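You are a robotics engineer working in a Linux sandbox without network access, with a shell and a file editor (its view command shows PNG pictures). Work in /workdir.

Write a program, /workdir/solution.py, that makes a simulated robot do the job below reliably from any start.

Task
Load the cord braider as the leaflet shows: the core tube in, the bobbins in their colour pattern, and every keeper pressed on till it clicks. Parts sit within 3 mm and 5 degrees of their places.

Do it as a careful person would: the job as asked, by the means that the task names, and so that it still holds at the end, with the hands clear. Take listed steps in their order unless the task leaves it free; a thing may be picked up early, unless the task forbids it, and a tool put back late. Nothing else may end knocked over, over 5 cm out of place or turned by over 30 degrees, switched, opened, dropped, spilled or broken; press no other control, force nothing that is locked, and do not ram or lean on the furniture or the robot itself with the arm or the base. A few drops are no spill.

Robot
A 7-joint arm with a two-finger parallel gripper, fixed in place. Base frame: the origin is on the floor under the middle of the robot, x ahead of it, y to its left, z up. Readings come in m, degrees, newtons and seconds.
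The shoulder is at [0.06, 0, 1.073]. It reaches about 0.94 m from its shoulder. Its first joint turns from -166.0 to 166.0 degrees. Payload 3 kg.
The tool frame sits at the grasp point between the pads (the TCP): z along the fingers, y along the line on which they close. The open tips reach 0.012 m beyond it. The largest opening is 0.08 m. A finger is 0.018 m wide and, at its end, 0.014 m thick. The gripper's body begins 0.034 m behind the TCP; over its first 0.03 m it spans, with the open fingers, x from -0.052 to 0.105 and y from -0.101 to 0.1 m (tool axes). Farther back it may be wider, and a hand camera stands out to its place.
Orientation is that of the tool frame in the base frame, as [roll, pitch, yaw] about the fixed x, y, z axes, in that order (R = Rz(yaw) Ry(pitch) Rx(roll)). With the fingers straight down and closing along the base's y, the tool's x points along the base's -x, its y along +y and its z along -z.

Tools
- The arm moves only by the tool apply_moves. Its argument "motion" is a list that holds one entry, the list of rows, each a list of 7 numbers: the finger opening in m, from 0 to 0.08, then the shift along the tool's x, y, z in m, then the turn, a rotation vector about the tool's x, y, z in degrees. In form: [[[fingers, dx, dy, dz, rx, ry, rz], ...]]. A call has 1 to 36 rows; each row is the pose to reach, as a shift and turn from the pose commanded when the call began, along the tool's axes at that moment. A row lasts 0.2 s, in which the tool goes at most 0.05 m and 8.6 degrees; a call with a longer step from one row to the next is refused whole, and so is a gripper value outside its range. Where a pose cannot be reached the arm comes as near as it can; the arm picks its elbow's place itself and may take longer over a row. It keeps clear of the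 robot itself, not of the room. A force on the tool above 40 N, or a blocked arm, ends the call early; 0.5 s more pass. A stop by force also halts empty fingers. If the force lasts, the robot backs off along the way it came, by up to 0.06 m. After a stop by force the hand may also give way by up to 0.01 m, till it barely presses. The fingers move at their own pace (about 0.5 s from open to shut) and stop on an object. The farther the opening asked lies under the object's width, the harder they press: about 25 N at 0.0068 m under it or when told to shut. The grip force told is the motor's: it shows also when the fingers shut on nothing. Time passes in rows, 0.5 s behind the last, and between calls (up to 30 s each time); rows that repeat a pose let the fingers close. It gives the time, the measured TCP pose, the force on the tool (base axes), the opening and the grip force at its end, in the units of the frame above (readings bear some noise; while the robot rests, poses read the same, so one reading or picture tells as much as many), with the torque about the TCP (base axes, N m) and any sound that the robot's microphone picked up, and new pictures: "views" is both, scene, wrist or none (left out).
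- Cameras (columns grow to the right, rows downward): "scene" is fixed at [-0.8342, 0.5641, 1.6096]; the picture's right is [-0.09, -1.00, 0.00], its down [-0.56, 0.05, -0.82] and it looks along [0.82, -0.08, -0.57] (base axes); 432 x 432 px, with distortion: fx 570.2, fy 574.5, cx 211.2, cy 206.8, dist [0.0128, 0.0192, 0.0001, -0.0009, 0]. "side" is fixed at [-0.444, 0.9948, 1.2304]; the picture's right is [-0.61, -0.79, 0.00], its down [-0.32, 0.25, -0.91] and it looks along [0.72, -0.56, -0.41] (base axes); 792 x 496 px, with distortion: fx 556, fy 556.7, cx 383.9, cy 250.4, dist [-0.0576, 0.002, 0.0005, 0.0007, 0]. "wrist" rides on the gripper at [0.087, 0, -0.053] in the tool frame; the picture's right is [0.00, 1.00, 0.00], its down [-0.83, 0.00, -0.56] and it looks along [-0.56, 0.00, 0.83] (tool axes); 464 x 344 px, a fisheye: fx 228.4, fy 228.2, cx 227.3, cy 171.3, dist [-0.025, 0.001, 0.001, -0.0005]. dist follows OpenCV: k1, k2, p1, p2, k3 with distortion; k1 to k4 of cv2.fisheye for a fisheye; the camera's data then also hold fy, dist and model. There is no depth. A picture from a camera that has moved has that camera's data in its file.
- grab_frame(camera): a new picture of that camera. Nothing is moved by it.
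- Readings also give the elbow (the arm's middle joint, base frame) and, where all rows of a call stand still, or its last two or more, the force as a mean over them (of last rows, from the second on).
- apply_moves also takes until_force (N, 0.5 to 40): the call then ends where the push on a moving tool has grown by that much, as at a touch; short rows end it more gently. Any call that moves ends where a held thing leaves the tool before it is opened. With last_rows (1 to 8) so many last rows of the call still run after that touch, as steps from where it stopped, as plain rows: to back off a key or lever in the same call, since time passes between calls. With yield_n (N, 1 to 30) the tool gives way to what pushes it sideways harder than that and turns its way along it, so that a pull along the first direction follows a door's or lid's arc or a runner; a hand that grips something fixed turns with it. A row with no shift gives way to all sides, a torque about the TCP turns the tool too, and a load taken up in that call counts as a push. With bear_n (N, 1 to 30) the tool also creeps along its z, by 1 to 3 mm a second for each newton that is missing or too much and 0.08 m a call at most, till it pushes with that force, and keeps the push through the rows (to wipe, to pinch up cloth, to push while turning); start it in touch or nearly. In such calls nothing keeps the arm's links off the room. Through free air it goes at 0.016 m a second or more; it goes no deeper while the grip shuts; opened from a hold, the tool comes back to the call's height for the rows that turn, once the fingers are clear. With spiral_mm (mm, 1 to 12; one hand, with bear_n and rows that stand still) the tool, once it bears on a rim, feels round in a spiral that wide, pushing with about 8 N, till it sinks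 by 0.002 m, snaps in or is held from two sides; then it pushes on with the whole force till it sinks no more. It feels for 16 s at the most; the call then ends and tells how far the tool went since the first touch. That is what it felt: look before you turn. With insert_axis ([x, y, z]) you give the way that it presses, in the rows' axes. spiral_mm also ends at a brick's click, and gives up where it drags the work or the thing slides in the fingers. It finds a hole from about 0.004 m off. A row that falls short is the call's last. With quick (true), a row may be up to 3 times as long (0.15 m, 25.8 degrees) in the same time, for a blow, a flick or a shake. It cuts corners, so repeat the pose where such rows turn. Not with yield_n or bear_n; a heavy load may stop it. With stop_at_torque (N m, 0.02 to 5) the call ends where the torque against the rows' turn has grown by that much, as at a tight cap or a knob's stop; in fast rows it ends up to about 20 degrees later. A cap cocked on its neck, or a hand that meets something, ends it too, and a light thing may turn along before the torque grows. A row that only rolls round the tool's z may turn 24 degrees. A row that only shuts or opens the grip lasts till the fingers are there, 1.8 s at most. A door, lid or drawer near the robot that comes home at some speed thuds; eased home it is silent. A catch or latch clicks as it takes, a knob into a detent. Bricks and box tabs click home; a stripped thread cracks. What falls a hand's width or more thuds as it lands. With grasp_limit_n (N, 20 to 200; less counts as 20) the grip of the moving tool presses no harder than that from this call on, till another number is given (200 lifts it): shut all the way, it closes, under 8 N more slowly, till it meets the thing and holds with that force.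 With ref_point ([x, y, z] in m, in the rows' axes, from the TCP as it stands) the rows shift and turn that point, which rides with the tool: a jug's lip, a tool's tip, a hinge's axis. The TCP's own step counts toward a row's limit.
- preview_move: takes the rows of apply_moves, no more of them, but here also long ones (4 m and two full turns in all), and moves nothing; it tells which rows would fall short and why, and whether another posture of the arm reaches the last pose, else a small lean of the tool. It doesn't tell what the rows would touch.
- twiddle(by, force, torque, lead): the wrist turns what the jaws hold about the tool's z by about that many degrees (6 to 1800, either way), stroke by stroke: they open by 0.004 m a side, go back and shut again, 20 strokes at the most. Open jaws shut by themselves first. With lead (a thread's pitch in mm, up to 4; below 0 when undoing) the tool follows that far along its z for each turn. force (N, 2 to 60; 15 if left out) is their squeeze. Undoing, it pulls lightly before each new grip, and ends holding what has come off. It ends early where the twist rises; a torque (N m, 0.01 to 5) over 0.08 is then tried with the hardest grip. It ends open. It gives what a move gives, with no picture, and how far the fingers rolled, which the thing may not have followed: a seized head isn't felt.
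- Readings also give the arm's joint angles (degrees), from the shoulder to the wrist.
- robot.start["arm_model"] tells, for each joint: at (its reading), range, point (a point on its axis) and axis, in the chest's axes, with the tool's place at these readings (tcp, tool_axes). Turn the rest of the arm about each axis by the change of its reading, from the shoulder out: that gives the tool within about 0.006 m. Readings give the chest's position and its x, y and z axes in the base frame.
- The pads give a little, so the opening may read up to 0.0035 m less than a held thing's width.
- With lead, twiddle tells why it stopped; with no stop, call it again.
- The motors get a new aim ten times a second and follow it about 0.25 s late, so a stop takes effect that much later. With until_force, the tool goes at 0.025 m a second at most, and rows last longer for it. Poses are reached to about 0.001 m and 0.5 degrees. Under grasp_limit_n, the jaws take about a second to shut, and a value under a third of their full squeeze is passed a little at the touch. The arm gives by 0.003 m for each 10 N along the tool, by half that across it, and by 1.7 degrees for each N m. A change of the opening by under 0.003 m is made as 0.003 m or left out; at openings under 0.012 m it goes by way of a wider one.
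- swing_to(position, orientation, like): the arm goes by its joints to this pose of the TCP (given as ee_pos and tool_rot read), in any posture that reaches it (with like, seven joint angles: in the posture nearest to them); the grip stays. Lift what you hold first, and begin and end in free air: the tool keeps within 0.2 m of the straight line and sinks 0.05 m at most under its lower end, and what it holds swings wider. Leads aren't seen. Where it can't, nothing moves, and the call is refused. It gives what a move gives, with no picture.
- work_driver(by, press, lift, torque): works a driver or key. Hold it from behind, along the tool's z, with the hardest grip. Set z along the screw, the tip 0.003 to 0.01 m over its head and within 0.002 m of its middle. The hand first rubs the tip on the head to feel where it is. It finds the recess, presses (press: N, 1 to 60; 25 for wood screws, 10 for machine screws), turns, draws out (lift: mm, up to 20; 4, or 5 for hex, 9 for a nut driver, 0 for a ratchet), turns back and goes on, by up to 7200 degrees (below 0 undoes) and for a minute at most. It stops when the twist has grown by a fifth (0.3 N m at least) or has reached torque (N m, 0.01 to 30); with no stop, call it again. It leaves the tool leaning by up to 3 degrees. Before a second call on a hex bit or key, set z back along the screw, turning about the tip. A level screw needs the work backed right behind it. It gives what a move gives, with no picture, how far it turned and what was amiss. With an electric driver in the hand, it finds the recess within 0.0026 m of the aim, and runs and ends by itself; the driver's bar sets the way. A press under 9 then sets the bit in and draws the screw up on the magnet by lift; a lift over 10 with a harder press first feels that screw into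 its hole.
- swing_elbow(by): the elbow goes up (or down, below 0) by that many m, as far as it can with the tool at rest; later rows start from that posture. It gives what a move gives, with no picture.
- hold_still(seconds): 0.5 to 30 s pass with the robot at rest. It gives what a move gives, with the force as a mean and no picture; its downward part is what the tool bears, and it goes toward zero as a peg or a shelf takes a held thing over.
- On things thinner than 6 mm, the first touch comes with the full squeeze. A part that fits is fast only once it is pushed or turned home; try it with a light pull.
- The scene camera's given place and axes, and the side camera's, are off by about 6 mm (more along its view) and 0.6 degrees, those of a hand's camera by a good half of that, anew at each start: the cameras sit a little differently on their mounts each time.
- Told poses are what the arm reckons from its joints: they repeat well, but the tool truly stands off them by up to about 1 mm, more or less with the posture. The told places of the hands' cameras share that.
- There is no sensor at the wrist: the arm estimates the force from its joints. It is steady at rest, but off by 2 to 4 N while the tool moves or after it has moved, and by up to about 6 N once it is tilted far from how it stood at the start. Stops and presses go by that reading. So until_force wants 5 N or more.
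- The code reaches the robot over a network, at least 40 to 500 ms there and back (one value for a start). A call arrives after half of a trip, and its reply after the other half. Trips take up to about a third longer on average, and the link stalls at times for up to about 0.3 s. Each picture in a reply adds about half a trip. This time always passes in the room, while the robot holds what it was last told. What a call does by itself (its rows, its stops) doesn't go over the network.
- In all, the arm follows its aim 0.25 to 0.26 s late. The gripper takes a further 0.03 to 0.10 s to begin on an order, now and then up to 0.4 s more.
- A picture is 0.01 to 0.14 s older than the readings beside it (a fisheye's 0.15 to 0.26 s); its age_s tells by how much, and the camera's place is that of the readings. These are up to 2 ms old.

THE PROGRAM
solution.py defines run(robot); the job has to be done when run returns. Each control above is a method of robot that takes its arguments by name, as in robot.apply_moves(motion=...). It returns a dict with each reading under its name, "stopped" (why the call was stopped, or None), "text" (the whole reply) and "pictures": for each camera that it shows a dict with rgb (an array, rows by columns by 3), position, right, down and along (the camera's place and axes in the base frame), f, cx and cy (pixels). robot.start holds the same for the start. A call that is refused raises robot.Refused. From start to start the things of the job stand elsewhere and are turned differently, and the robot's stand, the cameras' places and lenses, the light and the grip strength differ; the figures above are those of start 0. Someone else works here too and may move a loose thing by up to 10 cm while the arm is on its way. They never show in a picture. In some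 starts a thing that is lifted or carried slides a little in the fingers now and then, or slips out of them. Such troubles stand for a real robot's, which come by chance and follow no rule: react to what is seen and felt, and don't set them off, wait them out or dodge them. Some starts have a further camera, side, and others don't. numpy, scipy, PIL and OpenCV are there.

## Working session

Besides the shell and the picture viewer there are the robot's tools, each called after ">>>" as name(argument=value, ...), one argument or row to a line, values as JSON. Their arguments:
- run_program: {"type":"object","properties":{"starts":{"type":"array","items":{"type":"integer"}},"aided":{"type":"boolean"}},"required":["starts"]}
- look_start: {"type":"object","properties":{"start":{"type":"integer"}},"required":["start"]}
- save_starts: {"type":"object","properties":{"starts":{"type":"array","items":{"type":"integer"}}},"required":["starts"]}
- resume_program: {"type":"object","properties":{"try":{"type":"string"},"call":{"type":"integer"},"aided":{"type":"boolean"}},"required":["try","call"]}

Start 0 reads:
t: 0.0
ee_pos: [0.1559, 0.3634, 1.094]
tool_rot: [-180.0, -0.1, 179.9]
wrist_force: [0.0, 0.0, 0.0]
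torque: [0.0, 0.0, 0.0]
opening: 0.08
finger_force: 0.0
joint angles: [74.6, -31.7, 0.5, 146.2, 0.4, 65.4, 75.0]
elbow: [0.034, -0.0921, 1.385]
chest position: [0.0, -0.0001, 1.073]
chest axes: [[1.0, 0.0, 0.0], [0.0, 1.0, 0.0], [0.0, 0.0, 1.0]]
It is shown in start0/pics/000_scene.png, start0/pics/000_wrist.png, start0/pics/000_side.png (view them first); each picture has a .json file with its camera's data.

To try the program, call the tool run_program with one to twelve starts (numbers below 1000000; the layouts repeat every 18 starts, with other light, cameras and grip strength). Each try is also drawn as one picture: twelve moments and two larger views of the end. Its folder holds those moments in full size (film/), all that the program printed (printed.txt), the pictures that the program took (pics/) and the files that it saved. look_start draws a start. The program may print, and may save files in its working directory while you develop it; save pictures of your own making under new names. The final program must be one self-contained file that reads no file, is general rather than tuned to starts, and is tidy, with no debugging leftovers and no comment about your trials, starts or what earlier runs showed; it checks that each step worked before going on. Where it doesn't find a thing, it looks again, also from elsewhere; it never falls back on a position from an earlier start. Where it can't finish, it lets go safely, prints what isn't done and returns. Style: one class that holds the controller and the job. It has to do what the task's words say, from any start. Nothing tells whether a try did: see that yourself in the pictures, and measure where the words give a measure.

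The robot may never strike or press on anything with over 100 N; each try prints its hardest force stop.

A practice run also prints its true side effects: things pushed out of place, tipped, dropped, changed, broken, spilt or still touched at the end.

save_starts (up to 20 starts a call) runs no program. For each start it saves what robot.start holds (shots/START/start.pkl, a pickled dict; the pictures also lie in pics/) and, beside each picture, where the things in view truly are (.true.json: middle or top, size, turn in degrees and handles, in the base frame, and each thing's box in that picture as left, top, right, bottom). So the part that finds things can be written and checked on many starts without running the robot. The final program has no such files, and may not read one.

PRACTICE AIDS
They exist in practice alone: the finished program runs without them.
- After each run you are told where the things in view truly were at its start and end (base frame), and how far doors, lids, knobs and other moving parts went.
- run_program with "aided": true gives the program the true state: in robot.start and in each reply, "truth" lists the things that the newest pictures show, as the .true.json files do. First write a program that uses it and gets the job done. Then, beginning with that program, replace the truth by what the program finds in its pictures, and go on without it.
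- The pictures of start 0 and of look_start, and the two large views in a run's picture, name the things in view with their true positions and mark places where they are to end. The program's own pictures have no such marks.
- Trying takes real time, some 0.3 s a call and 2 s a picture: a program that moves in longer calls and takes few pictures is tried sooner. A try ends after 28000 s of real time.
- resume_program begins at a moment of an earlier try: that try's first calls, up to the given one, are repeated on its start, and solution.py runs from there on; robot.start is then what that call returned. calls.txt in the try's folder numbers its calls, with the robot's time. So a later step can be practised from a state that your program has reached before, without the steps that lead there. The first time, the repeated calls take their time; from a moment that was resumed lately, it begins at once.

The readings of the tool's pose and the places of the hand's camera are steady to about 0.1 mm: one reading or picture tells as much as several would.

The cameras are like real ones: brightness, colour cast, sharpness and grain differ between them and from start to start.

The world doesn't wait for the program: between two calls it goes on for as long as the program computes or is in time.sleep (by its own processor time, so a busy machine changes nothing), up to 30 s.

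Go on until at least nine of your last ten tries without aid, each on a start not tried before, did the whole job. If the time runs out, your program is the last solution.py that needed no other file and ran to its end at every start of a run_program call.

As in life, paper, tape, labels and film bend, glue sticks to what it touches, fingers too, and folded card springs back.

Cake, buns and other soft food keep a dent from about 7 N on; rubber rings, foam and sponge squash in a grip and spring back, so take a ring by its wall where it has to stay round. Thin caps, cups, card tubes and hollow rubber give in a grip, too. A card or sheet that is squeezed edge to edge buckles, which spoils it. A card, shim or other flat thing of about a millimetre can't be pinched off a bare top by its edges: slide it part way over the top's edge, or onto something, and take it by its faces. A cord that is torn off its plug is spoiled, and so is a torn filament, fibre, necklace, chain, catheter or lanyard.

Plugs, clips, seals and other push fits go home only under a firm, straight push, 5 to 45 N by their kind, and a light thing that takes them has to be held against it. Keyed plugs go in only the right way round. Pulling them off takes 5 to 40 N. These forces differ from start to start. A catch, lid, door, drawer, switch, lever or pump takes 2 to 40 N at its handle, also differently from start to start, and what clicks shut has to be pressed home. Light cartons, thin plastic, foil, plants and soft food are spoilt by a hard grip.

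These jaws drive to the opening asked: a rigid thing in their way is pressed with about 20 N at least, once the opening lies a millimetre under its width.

```bash
cd /workdir && ls -laR . | head -50 && cat start0/pics/*.json && nproc && python3 -c "import cv2, scipy, numpy; print(cv2.__version__, scipy.__version__, numpy.__version__)"
```

```text
.:
total 16
drwxr-xr-x  4 agent agent 4096 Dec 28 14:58 .
drwxr-xr-x 22 root  root  4096 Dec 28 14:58 ..
drwxr-xr-x  2 agent agent 4096 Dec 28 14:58 pics
drwxr-xr-x  3 agent agent 4096 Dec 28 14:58 start0

./pics:
total 8
drwxr-xr-x 2 agent agent 4096 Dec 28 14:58 .
drwxr-xr-x 4 agent agent 4096 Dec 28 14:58 ..

./start0:
total 12
drwxr-xr-x 3 agent agent 4096 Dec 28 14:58 .
drwxr-xr-x 4 agent agent 4096 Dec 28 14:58 ..
drwxr-xr-x 2 agent agent 4096 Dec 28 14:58 pics

./start0/pics:
total 1076
drwxr-xr-x 2 agent agent   4096 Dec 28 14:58 .
drwxr-xr-x 3 agent agent   4096 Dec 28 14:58 ..
-rw-r--r-- 1 agent agent    277 Jan  1  1970 000_scene.json
-rw-r--r-- 1 agent agent 278296 Jan  1  1970 000_scene.png
-rw-r--r-- 1 agent agent    272 Jan  1  1970 000_side.json
-rw-r--r-- 1 agent agent 545626 Jan  1  1970 000_side.png
-rw-r--r-- 1 agent agent    269 Jan  1  1970 000_wrist.json
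-rw-r--r-- 1 agent agent 251855 Jan  1  1970 000_wrist.png
{"position": [-0.8342, 0.5641, 1.6096], "right": [-0.0919, -0.9958, 0.0], "down": [-0.564, 0.0521, -0.8241], "along": [0.8206, -0.0758, -0.5664], "f": 570.2, "cx": 211.2, "cy": 206.8, "fy": 574.5, "dist": [0.0128, 0.0192, 0.0001, -0.0009, 0], "model": "radial", "age_s": 0.108}{"position": [-0.444, 0.9948, 1.2304], "right": [-0.6144, -0.789, 0.0], "down": [-0.3227, 0.2513, -0.9125], "along": [0.72, -0.5607, -0.409], "f": 556.0, "cx": 383.9, "cy": 250.4, "fy": 556.7, "dist": [-0.0576, 0.002, 0.0005, 0.0007, 0], "model": "radial", "age_s": 0.111}{"position": [0.0688, 0.3648, 1.1472], "right": [0.0018, 1.0, 0.0008], "down": [0.8269, -0.002, 0.5624], "along": [0.5624, -0.0004, -0.8269], "f": 228.4, "cx": 227.3, "cy": 171.3, "fy": 228.2, "dist": [-0.025, 0.001, 0.001, -0.0005], "model": "fisheye", "age_s": 0.159}2
4.12.0 1.16.1 2.3.5
```

View /workdir/start0/pics/000_scene.png

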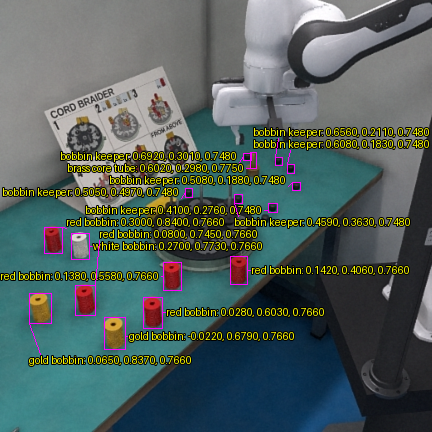

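View /workdir/start0/pics/000_wrist.png

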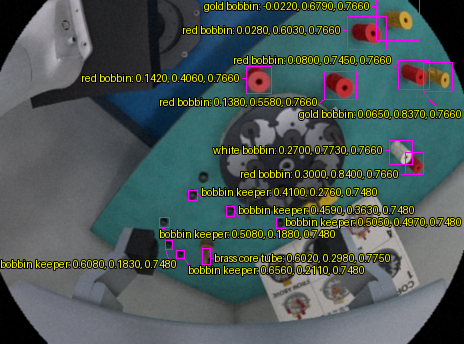

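View /workdir/start0/pics/000_side.png

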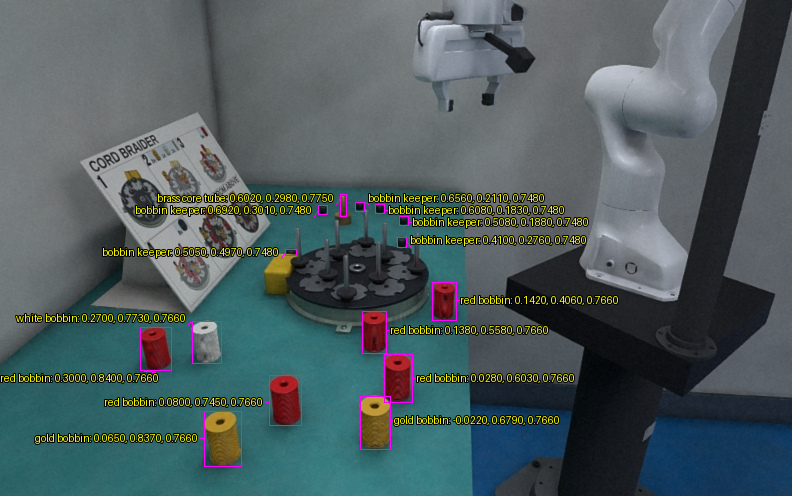

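>>> save_starts(
  starts=[0,1,2,3,4,5,6,7,8,9,10,11,12,13,14,15,16,17],
)

```text
shots/0: start.pkl, pics/000_scene.true.json, pics/000_wrist.true.json, pics/000_side.true.json
shots/1: start.pkl, pics/000_scene.true.json, pics/000_wrist.true.json, pics/000_side.true.json
shots/2: start.pkl, pics/000_scene.true.json, pics/000_wrist.true.json, pics/000_side.true.json
shots/3: start.pkl, pics/000_scene.true.json, pics/000_wrist.true.json, pics/000_side.true.json
shots/4: start.pkl, pics/000_scene.true.json, pics/000_wrist.true.json, pics/000_side.true.json
shots/5: start.pkl, pics/000_scene.true.json, pics/000_wrist.true.json, pics/000_side.true.json
shots/6: start.pkl, pics/000_scene.true.json, pics/000_wrist.true.json, pics/000_side.true.json
shots/7: start.pkl, pics/000_scene.true.json, pics/000_wrist.true.json, pics/000_side.true.json
shots/8: start.pkl, pics/000_scene.true.json, pics/000_wrist.true.json, pics/000_side.true.json
shots/9: start.pkl, pics/000_scene.true.json, pics/000_wrist.true.json, pics/000_side.true.json
shots/10: start.pkl, pics/000_scene.true.json, pics/000_wrist.true.json, pics/000_side.true.json
shots/11: start.pkl, pics/000_scene.true.json, pics/000_wrist.true.json, pics/000_side.true.json
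shots/12: start.pkl, pics/000_scene.true.json, pics/000_wrist.true.json, pics/000_side.true.json
shots/13: start.pkl, pics/000_scene.true.json, pics/000_wrist.true.json, pics/000_side.true.json
shots/14: start.pkl, pics/000_scene.true.json, pics/000_wrist.true.json, pics/000_side.true.json
shots/15: start.pkl, pics/000_scene.true.json, pics/000_wrist.true.json, pics/000_side.true.json
shots/16: start.pkl, pics/000_scene.true.json, pics/000_wrist.true.json, pics/000_side.true.json
shots/17: start.pkl, pics/000_scene.true.json, pics/000_wrist.true.json, pics/000_side.true.json
```

```bash
cd /workdir && ls shots/0 shots/0/pics && cat shots/0/pics/000_scene.true.json && echo && cat shots/0/pics/000_wrist.true.json | head -c 1500; python3 -c "
import pickle
s=pickle.load(open('shots/0/start.pkl','rb'))
for k,v in s.items():
    if k=='pictures':
        for c,p in v.items():
            print(c,{a:(b if a!='rgb' else b.shape) for a,b in p.items()})
    else: print(k,v)
"
```

```text
shots/0:
pics
start.pkl

shots/0/pics:
000_scene.json
000_scene.png
000_scene.true.json
000_side.json
000_side.png
000_side.true.json
000_wrist.json
000_wrist.png
000_wrist.true.json
{"time_s": 0.0, "things": [{"name": "red bobbin", "centre": [0.028, 0.603, 0.766], "size": [0.036, 0.036, 0.052], "yaw": 7.0, "tilt": 0, "foot_top_z": [0.74, 0.792], "box": [143, 297, 162, 328]}, {"name": "gold bobbin", "centre": [-0.022, 0.679, 0.766], "size": [0.036, 0.036, 0.052], "yaw": -35.0, "tilt": 0, "foot_top_z": [0.74, 0.792], "box": [104, 317, 125, 349]}, {"name": "red bobbin", "centre": [0.138, 0.558, 0.766], "size": [0.036, 0.036, 0.052], "yaw": 116.0, "tilt": 0, "foot_top_z": [0.74, 0.792], "box": [163, 262, 181, 290]}, {"name": "white bobbin", "centre": [0.27, 0.773, 0.766], "size": [0.036, 0.036, 0.052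], "yaw": 148.0, "tilt": 0, "foot_top_z": [0.74, 0.792], "box": [71, 233, 89, 259]}, {"name": "red bobbin", "centre": [0.3, 0.84, 0.766], "size": [0.036, 0.036, 0.052], "yaw": -144.0, "tilt": 0, "foot_top_z": [0.74, 0.792], "box": [44, 227, 62, 253]}, {"name": "red bobbin", "centre": [0.142, 0.406, 0.766], "size": [0.036, 0.036, 0.052], "yaw": -125.0, "tilt": 0, "foot_top_z": [0.74, 0.792], "box": [230, 256, 247, 284]}, {"name": "gold bobbin", "centre": [0.065, 0.837, 0.766], "size": [0.036, 0.036, 0.052], "yaw": -92.0, "tilt": 0, "foot_top_z": [0.74, 0.792], "box": [29, 293, 51, 323]}, {"name": "red bobbin", "centre": [0.08, 0.745, 0.766], "size": [0.036, 0.036, 0.052], "yaw": -165.0, "tilt": 0, "foot_top_z": [0.74, 0.792], "box": [75, 285, 95, 315]}, {"name": "brass core tube", "centre": [0.602, 0.298, 0.775], "size": [0.014, 0.014, 0.07], "yaw": -45.0, "tilt": 0, "foot_top_z": [0.74, 0.81], "box": [250, 152, 256, 168]}, {"name": "bobbin keeper", "centre": [0.505, 0.497, 0.748], "size": [0.021, 0.021, 0.017], "yaw": -147.0, "tilt": 0, "foot_top_z": [0.74, 0.757], "box": [185, 188, 192, 197]}, {"name": "bobbin keeper", "centre": [0.508, 0.188, 0.748], "size": [0.021, 0.021, 0.017], "yaw": -46.0, "tilt": 0, "foot_top_z": [0.74, 0.757], "box": [292, 182, 300, 190]}, {"name": "bobbin keeper", "centre": [0.692, 0.301, 0.748], "size": [0.021, 0.021, 0.017], "yaw": 161.0, "tilt": 0, "foot_top_z": [0.74, 0.757], "box": [243, 153, 251, 160]}, {"name": "bobbin keeper", "centre": [0.608, 0.183, 0.748], "size": [0.021, 0.021, 0.017], "yaw": -7.0, "tilt": 0, "foot_top_z": [0.74, 0.757], "box": [287, 164, 294, 173]}, {"name": "bobbin keeper", "centre": [0.656, 0.211, 0.748], "size": [0.021, 0.021, 0.017], "yaw": 30.0, "tilt": 0, "foot_top_z": [0.74, 0.757], "box": [275, 157, 282, 165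]}, {"name": "bobbin keeper", "centre": [0.41, 0.276, 0.748], "size": [0.021, 0.021, 0.017], "yaw": 50.0, "tilt": 0, "foot_top_z": [0.74, 0.757], "box": [268, 203, 277, 212]}, {"name": "bobbin keeper", "centre": [0.459, 0.363, 0.748], "size": [0.021, 0.021, 0.017], "yaw": -97.0, "tilt": 0, "foot_top_z": [0.74, 0.757], "box": [234, 194, 242, 203]}]}
{"time_s": 0.0, "things": [{"name": "red bobbin", "centre": [0.028, 0.603, 0.766], "size": [0.036, 0.036, 0.052], "yaw": 7.0, "tilt": 0, "foot_top_z": [0.74, 0.792], "box": [347, 16, 386, 49]}, {"name": "gold bobbin", "centre": [-0.022, 0.679, 0.766], "size": [0.036, 0.036, 0.052], "yaw": -35.0, "tilt": 0, "foot_top_z": [0.74, 0.792], "box": [376, -1, 419, 40]}, {"name": "red bobbin", "centre": [0.138, 0.558, 0.766], "size": [0.036, 0.036, 0.052], "yaw": 116.0, "tilt": 0, "foot_top_z": [0.74, 0.792], "box": [324, 71, 356, 99]}, {"name": "white bobbin", "centre": [0.27, 0.773, 0.766], "size": [0.036, 0.036, 0.052], "yaw": 148.0, "tilt": 0, "foot_top_z": [0.74, 0.792], "box": [389, 140, 412, 164]}, {"name": "red bobbin", "centre": [0.3, 0.84, 0.766], "size": [0.036, 0.036, 0.052], "yaw": -144.0, "tilt": 0, "foot_top_z": [0.74, 0.792], "box": [405, 152, 423, 174]}, {"name": "red bobbin", "centre": [0.142, 0.406, 0.766], "size": [0.036, 0.036, 0.052], "yaw": -125.0, "tilt": 0, "foot_top_z": [0.74, 0.792], "box": [246, 66, 271, 93]}, {"name": "gold bobbin", "centre": [0.065, 0.837, 0.766], "size": [0.036, 0.036, 0.052], "yaw": -92.0, "tilt": 0, "foot_top_z": [0.74, 0.792], "box": [423, 62, 452, 91]}, {"name": "red bobbin", "centre": [0.08, 0.745, 0.766], "size": [0.036, 0.036, 0.052], "yaw": -165.0, "tilt": 0, "foot_top_z": [0.74, 0.792], "box": [398, 60, 429, 89]}, {"name": "brass core tube", "centre": [0.602, 0.298, 0.775], "size":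 [0.014, 0.014, 0.07], "yaw": -45.0, "tilt": 0, stopped None
text t: 0.0
ee_pos: [0.1559, 0.3634, 1.094]
tool_rot: [-180.0, -0.1, 179.9]
wrist_force: [0.0, 0.0, 0.0]
torque: [0.0, 0.0, 0.0]
opening: 0.08
finger_force: 0.0
joint angles: [74.6, -31.7, 0.5, 146.2, 0.4, 65.4, 75.0]
elbow: [0.034, -0.0921, 1.385]
chest position: [0.0, -0.0001, 1.073]
chest axes: [[1.0, 0.0, 0.0], [0.0, 1.0, 0.0], [0.0, 0.0, 1.0]]
t 0.0
ee_pos [0.1559, 0.3634, 1.094]
tool_rot [-180.0, -0.1, 179.9]
wrist_force [0.0, 0.0, 0.0]
torque [0.0, 0.0, 0.0]
opening 0.08
finger_force 0.0
joint angles [74.6, -31.7, 0.5, 146.2, 0.4, 65.4, 75.0]
elbow [0.034, -0.0921, 1.385]
chest position [0.0, -0.0001, 1.073]
chest axes [[1.0, 0.0, 0.0], [0.0, 1.0, 0.0], [0.0, 0.0, 1.0]]
scene {'position': array([-0.8342,  0.5641,  1.6096]), 'right': array([-0.0919, -0.9958,  0.    ]), 'down': array([-0.564 ,  0.0521, -0.8241]), 'along': array([ 0.8206, -0.0758, -0.5664]), 'f': 570.2, 'cx': 211.2, 'cy': 206.8, 'fy': 574.5, 'dist': array([ 0.0128,  0.0192,  0.0001, -0.0009,  0.    ]), 'model': 'radial', 'age_s': 0.108, 'rgb': (432, 432, 3)}
wrist {'position': array([0.0688, 0.3648, 1.1472]), 'right': array([1.8e-03, 1.0e+00, 8.0e-04]), 'down': array([ 0.8269, -0.002 ,  0.5624]), 'along': array([ 5.624e-01, -4.000e-04, -8.269e-01]), 'f': 228.4, 'cx': 227.3, 'cy': 171.3, 'fy': 228.2, 'dist': array([-0.025 ,  0.001 ,  0.001 , -0.0005]), 'model': 'fisheye', 'age_s': 0.159, 'rgb': (344, 464, 3)}
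side {'position': array([-0.444 ,  0.9948,  1.2304]), 'right': array([-0.6144, -0.789 ,  0.    ]), 'down': array([-0.3227,  0.2513, -0.9125]), 'along': array([ 0.72  , -0.5607, -0.409 ]), 'f': 556.0, 'cx': 383.9, 'cy': 250.4, 'fy': 556.7, 'dist': array([-0.0576,  0.002 ,  0.0005,  0.0007,  0.    ]), 'model': 'radial', 'age_s': 0.111, 'rgb': (496, 792, 3)}
arm_model {'at': [74.64, -31.7, 0.52, 146.22, 0.38, 65.45, 75.04], 'range': [[-164.0, 164.0], [-99.0, 99.0], [-164.0, 164.0], [6.0, 174.0], [-164.0, 164.0], [-33.0, 179.0], [-209.0, 119.0]], 'point': [[0.06, 0.0, 0.0], [0.06, 0.0, 0.0], [0.016, -0.1601, 0.2689], [0.0339, -0.0922, 0.3122], [0.133, 0.2783, 0.2279], [0.133, 0.2783, 0.2279], [0.1558, 0.3634, 0.121]], 'axis': [[0.0, 0.0, 1.0], [-0.9643, 0.2648, 0.0], [-0.1392, -0.5067, 0.8508], [-0.9663, 0.2574, -0.0048], [0.2361, 0.8787, -0.415], [-0.9656, 0.26, 0.0013], [-0.0011, 0.0009, -1.0]], 'slides': [False, False, False, False, False, False, False], 'tcp': [0.1557, 0.3635, 0.021], 'tool_axes': [[-1.0, 0.0019, 0.0011], [0.0019, 1.0, 0.0009], [-0.0011, 0.0009, -1.0]]}
```

```bash
cd /workdir && mkdir -p dev && cat > dev/mont.py <<'EOF'
import pickle, cv2, numpy as np, sys, json
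def load(i): return pickle.load(open(f'/workdir/shots/{i}/start.pkl','rb'))
if __name__=='__main__':
    for cam,cols in (('scene',3),('wrist',3),('side',2)):
        ims=[]
        for i in range(18):
            s=load(i)
            im=s['pictures'][cam]['rgb'][:,:,::-1].copy() if cam in s['pictures'] else None
            if im is None: print('no',cam,i); continue
            cv2.putText(im,str(i),(5,20),0,0.7,(0,255,255),2)
            ims.append(im)
        print(cam,[im.shape for im in ims])
        H=max(im.shape[0] for im in ims);W=max(im.shape[1] for im in ims)
        ims=[cv2.copyMakeBorder(im,0,H-im.shape[0],0,W-im.shape[1],0) for im in ims]
        n=cols*3
        for k in range(0,len(ims),n):
            ch=ims[k:k+n]
            while len(ch)%cols: ch.append(np.zeros_like(ch[0]))
            cv2.imwrite(f'/workdir/dev/m_{cam}_{k//n}.png',np.vstack([np.hstack(ch[j:j+cols]) for j in range(0,len(ch),cols)]))
EOF
python3 dev/mont.py; python3 -c "
import pickle,json,numpy as np
for i in range(18):
    s=pickle.load(open(f'shots/{i}/start.pkl','rb'))
    print(i,s['ee_pos'],s['tool_rot'],s['joint angles'],s['chest position'],s['arm_model']['point'][0])
    T={}
    for c in s['pictures']:
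        for t in json.load(open(f'shots/{i}/pics/000_{c}.true.json'))['things']:
            T[(t['name'],tuple(t['centre']))]=t
    from collections import Counter
    print('   ',Counter((t['name'],tuple(t['size']),tuple(t['foot_top_z'])) for t in T.values()))
"
```

```text
scene [(432, 432, 3), (432, 432, 3), (432, 432, 3), (432, 432, 3), (432, 432, 3), (432, 432, 3), (432, 432, 3), (432, 432, 3), (432, 432, 3), (432, 432, 3), (432, 432, 3), (432, 432, 3), (432, 432, 3), (432, 432, 3), (432, 432, 3), (432, 432, 3), (432, 432, 3), (432, 432, 3)]
wrist [(344, 464, 3), (344, 464, 3), (344, 464, 3), (344, 464, 3), (344, 464, 3), (344, 464, 3), (344, 464, 3), (344, 464, 3), (344, 464, 3), (344, 464, 3), (344, 464, 3), (344, 464, 3), (344, 464, 3), (344, 464, 3), (344, 464, 3), (344, 464, 3), (344, 464, 3), (344, 464, 3)]
side [(496, 792, 3), (496, 792, 3), (496, 792, 3), (496, 792, 3), (496, 792, 3), (496, 792, 3), (496, 792, 3), (496, 792, 3), (496, 792, 3), (496, 792, 3), (496, 792, 3), (496, 792, 3), (496, 792, 3), (496, 792, 3), (496, 792, 3), (496, 792, 3), (496, 792, 3), (496, 792, 3)]
0 [0.1559, 0.3634, 1.094] [-180.0, -0.1, 179.9] [74.6, -31.7, 0.5, 146.2, 0.4, 65.4, 75.0] [0.0, -0.0001, 1.073] [0.06, 0.0, 0.0]
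    Counter({('bobbin keeper', (0.021, 0.021, 0.017), (0.74, 0.757)): 7, ('red bobbin', (0.036, 0.036, 0.052), (0.74, 0.792)): 5, ('gold bobbin', (0.036, 0.036, 0.052), (0.74, 0.792)): 2, ('white bobbin', (0.036, 0.036, 0.052), (0.74, 0.792)): 1, ('brass core tube', (0.014, 0.014, 0.07), (0.74, 0.81)): 1})
1 [0.4267, 0.2305, 1.0482] [-180.0, -0.1, -180.0] [30.5, -18.2, 1.6, 141.8, 0.6, 56.5, 31.6] [-0.0, 0.0, 1.0729] [0.06, 0.0, 0.0]
    Counter({('bobbin keeper', (0.021, 0.021, 0.017), (0.74, 0.757)): 7, ('red bobbin', (0.036, 0.036, 0.052), (0.74, 0.792)): 5, ('gold bobbin', (0.036, 0.036, 0.052), (0.74, 0.792)): 2, ('white bobbin', (0.036, 0.036, 0.052), (0.74, 0.792)): 1, ('brass core tube', (0.014, 0.014, 0.07), (0.74, 0.81)): 1})
2 [0.0452, 0.4069, 1.0844] [179.9, 0.0, -179.9] [65.3, -27.8, 24.5, 142.2, 12.4, 63.9, 81.6] [0.0, -0.0, 1.073] [0.06, 0.0, 0.0]
    Counter({('bobbin keeper', (0.021, 0.021, 0.017), (0.74, 0.757)): 7, ('red bobbin', (0.036, 0.036, 0.052), (0.74, 0.792)): 5, ('gold bobbin', (0.036, 0.036, 0.052), (0.74, 0.792)): 2, ('white bobbin', (0.036, 0.036, 0.052), (0.74, 0.792)): 1, ('brass core tube', (0.014, 0.014, 0.07), (0.74, 0.81)): 1})
3 [0.4597, 0.2078, 1.045] [179.8, 0.0, 179.8] [27.4, -14.9, 0.0, 139.2, 0.3, 55.7, 27.4] [0.0001, -0.0001, 1.0729] [0.06, 0.0, 0.0]
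    Counter({('bobbin keeper', (0.021, 0.021, 0.017), (0.74, 0.757)): 7, ('red bobbin', (0.036, 0.036, 0.052), (0.74, 0.792)): 5, ('gold bobbin', (0.036, 0.036, 0.052), (0.74, 0.792)): 2, ('white bobbin', (0.036, 0.036, 0.052), (0.74, 0.792)): 1, ('brass core tube', (0.014, 0.014, 0.07), (0.74, 0.81)): 1})
4 [0.2951, 0.4603, 1.1215] [180.0, 0.0, -180.0] [62.8, -7.2, 0.1, 119.4, 0.0, 67.8, 62.9] [-0.0, -0.0001, 1.0731] [0.06, 0.0, 0.0]
    Counter({('bobbin keeper', (0.021, 0.021, 0.017), (0.74, 0.757)): 7, ('red bobbin', (0.036, 0.036, 0.052), (0.74, 0.792)): 5, ('gold bobbin', (0.036, 0.036, 0.052), (0.74, 0.792)): 2, ('white bobbin', (0.036, 0.036, 0.052), (0.74, 0.792)): 1, ('brass core tube', (0.014, 0.014, 0.07), (0.74, 0.81)): 1})
5 [0.3523, 0.4057, 1.0713] [-180.0, 0.0, 180.0] [53.2, -8.0, 1.0, 127.7, 0.2, 60.2, 54.1] [0.0001, -0.0002, 1.0729] [0.06, 0.0, 0.0]
    Counter({('bobbin keeper', (0.021, 0.021, 0.017), (0.74, 0.757)): 7, ('red bobbin', (0.036, 0.036, 0.052), (0.74, 0.792)): 5, ('gold bobbin', (0.036, 0.036, 0.052), (0.74, 0.792)): 2, ('white bobbin', (0.036, 0.036, 0.052), (0.74, 0.792)): 1, ('brass core tube', (0.014, 0.014, 0.07), (0.74, 0.81)): 1})
6 [0.4428, 0.0774, 1.0688] [180.0, 0.0, -180.0] [10.3, -27.5, 1.1, 146.7, 0.6, 60.8, 11.0] [0.0001, -0.0001, 1.0729] [0.06, 0.0, 0.0]
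    Counter({('bobbin keeper', (0.021, 0.021, 0.017), (0.74, 0.757)): 7, ('red bobbin', (0.036, 0.036, 0.052), (0.74, 0.792)): 5, ('gold bobbin', (0.036, 0.036, 0.052), (0.74, 0.792)): 2, ('white bobbin', (0.036, 0.036, 0.052), (0.74, 0.792)): 1, ('brass core tube', (0.014, 0.014, 0.07), (0.74, 0.81)): 1})
7 [0.2633, -0.3545, 1.1062] [179.9, 0.0, 179.8] [-58.5, -25.9, -1.6, 139.7, -0.7, 66.2, -59.4] [-0.0, -0.0, 1.0727] [0.06, 0.0, 0.0]
    Counter({('bobbin keeper', (0.021, 0.021, 0.017), (0.74, 0.757)): 7, ('red bobbin', (0.036, 0.036, 0.052), (0.74, 0.792)): 5, ('gold bobbin', (0.036, 0.036, 0.052), (0.74, 0.792)): 2, ('white bobbin', (0.036, 0.036, 0.052), (0.74, 0.792)): 1, ('brass core tube', (0.014, 0.014, 0.07), (0.74, 0.81)): 1})
8 [0.2963, 0.3788, 1.1151] [-180.0, 0.0, -180.0] [72.0, -19.8, -12.7, 132.6, -4.6, 66.9, 61.9] [0.0001, 0.0002, 1.0729] [0.06, 0.0, 0.0]
    Counter({('bobbin keeper', (0.021, 0.021, 0.017), (0.74, 0.757)): 7, ('red bobbin', (0.036, 0.036, 0.052), (0.74, 0.792)): 5, ('gold bobbin', (0.036, 0.036, 0.052), (0.74, 0.792)): 2, ('white bobbin', (0.036, 0.036, 0.052), (0.74, 0.792)): 1, ('brass core tube', (0.014, 0.014, 0.07), (0.74, 0.81)): 1})
9 [0.3972, 0.103, 1.1337] [180.0, 0.0, -179.9] [15.2, -37.4, 1.5, 144.4, 0.9, 73.0, 16.0] [0.0001, -0.0001, 1.073] [0.06, 0.0, 0.0]
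    Counter({('bobbin keeper', (0.021, 0.021, 0.017), (0.74, 0.757)): 7, ('red bobbin', (0.036, 0.036, 0.052), (0.74, 0.792)): 5, ('gold bobbin', (0.036, 0.036, 0.052), (0.74, 0.792)): 2, ('white bobbin', (0.036, 0.036, 0.052), (0.74, 0.792)): 1, ('brass core tube', (0.014, 0.014, 0.07), (0.74, 0.81)): 1})
10 [0.2882, 0.39, 1.1303] [180.0, 0.0, -179.9] [64.4, -18.9, -4.3, 130.0, -1.5, 68.9, 60.9] [-0.0001, -0.0, 1.073] [0.06, 0.0, 0.0]
    Counter({('bobbin keeper', (0.021, 0.021, 0.017), (0.74, 0.757)): 7, ('red bobbin', (0.036, 0.036, 0.052), (0.74, 0.792)): 5, ('gold bobbin', (0.036, 0.036, 0.052), (0.74, 0.792)): 2, ('white bobbin', (0.036, 0.036, 0.052), (0.74, 0.792)): 1, ('brass core tube', (0.014, 0.014, 0.07), (0.74, 0.81)): 1})
11 [0.4769, 0.0924, 1.0491] [-179.9, 0.1, -179.9] [12.2, -19.4, 0.3, 142.9, 0.0, 56.5, 12.4] [0.0, 0.0001, 1.073] [0.06, 0.0, 0.0]
    Counter({('bobbin keeper', (0.021, 0.021, 0.017), (0.74, 0.757)): 7, ('red bobbin', (0.036, 0.036, 0.052), (0.74, 0.792)): 5, ('gold bobbin', (0.036, 0.036, 0.052), (0.74, 0.792)): 2, ('white bobbin', (0.036, 0.036, 0.052), (0.74, 0.792)): 1, ('brass core tube', (0.014, 0.014, 0.07), (0.74, 0.81)): 1})
12 [0.3527, 0.3332, 1.0399] [179.9, 0.0, -180.0] [53.6, -15.9, -4.8, 140.8, -1.5, 55.0, 49.9] [0.0, 0.0, 1.0729] [0.06, 0.0, 0.0]
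    Counter({('bobbin keeper', (0.021, 0.021, 0.017), (0.74, 0.757)): 7, ('red bobbin', (0.036, 0.036, 0.052), (0.74, 0.792)): 5, ('gold bobbin', (0.036, 0.036, 0.052), (0.74, 0.792)): 2, ('white bobbin', (0.036, 0.036, 0.052), (0.74, 0.792)): 1, ('brass core tube', (0.014, 0.014, 0.07), (0.74, 0.81)): 1})
13 [0.2311, 0.4489, 1.1355] [180.0, 0.0, -179.9] [68.2, -14.0, 0.8, 124.5, 0.2, 69.5, 68.9] [-0.0002, 0.0, 1.0731] [0.06, 0.0, 0.0]
    Counter({('bobbin keeper', (0.021, 0.021, 0.017), (0.74, 0.757)): 7, ('red bobbin', (0.036, 0.036, 0.052), (0.74, 0.792)): 5, ('gold bobbin', (0.036, 0.036, 0.052), (0.74, 0.792)): 2, ('white bobbin', (0.036, 0.036, 0.052), (0.74, 0.792)): 1, ('brass core tube', (0.014, 0.014, 0.07), (0.74, 0.81)): 1})
14 [0.4693, -0.1651, 1.0937] [179.9, 0.0, -180.0] [-4.7, -20.2, -15.9, 135.8, -6.0, 63.8, -17.1] [-0.0002, 0.0, 1.0728] [0.06, 0.0, 0.0]
    Counter({('bobbin keeper', (0.021, 0.021, 0.017), (0.74, 0.757)): 7, ('red bobbin', (0.036, 0.036, 0.052), (0.74, 0.792)): 5, ('gold bobbin', (0.036, 0.036, 0.052), (0.74, 0.792)): 2, ('white bobbin', (0.036, 0.036, 0.052), (0.74, 0.792)): 1, ('brass core tube', (0.014, 0.014, 0.07), (0.74, 0.81)): 1})
15 [0.1126, 0.3588, 1.094] [179.8, 0.0, 179.9] [77.8, -34.5, 3.4, 148.3, 2.2, 66.1, 79.8] [-0.0003, -0.0001, 1.0731] [0.06, 0.0, 0.0]
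    Counter({('bobbin keeper', (0.021, 0.021, 0.017), (0.74, 0.757)): 7, ('red bobbin', (0.036, 0.036, 0.052), (0.74, 0.792)): 5, ('gold bobbin', (0.036, 0.036, 0.052), (0.74, 0.792)): 2, ('white bobbin', (0.036, 0.036, 0.052), (0.74, 0.792)): 1, ('brass core tube', (0.014, 0.014, 0.07), (0.74, 0.81)): 1})
16 [0.394, 0.1136, 1.1214] [179.9, 0.1, -179.9] [16.3, -37.3, 2.1, 146.1, 1.4, 71.0, 17.5] [0.0001, 0.0001, 1.0729] [0.06, 0.0, 0.0]
    Counter({('bobbin keeper', (0.021, 0.021, 0.017), (0.74, 0.757)): 7, ('red bobbin', (0.036, 0.036, 0.052), (0.74, 0.792)): 5, ('gold bobbin', (0.036, 0.036, 0.052), (0.74, 0.792)): 2, ('white bobbin', (0.036, 0.036, 0.052), (0.74, 0.792)): 1, ('brass core tube', (0.014, 0.014, 0.07), (0.74, 0.81)): 1})
17 [0.3997, 0.0854, 1.0315] [180.0, 0.0, 179.9] [15.3, -33.0, -1.1, 156.7, -0.7, 56.3, 14.8] [-0.0001, 0.0, 1.0729] [0.06, 0.0, 0.0]
    Counter({('bobbin keeper', (0.021, 0.021, 0.017), (0.74, 0.757)): 7, ('red bobbin', (0.036, 0.036, 0.052), (0.74, 0.792)): 5, ('gold bobbin', (0.036, 0.036, 0.052), (0.74, 0.792)): 2, ('white bobbin', (0.036, 0.036, 0.052), (0.74, 0.792)): 1, ('brass core tube', (0.014, 0.014, 0.07), (0.74, 0.81)): 1})
```

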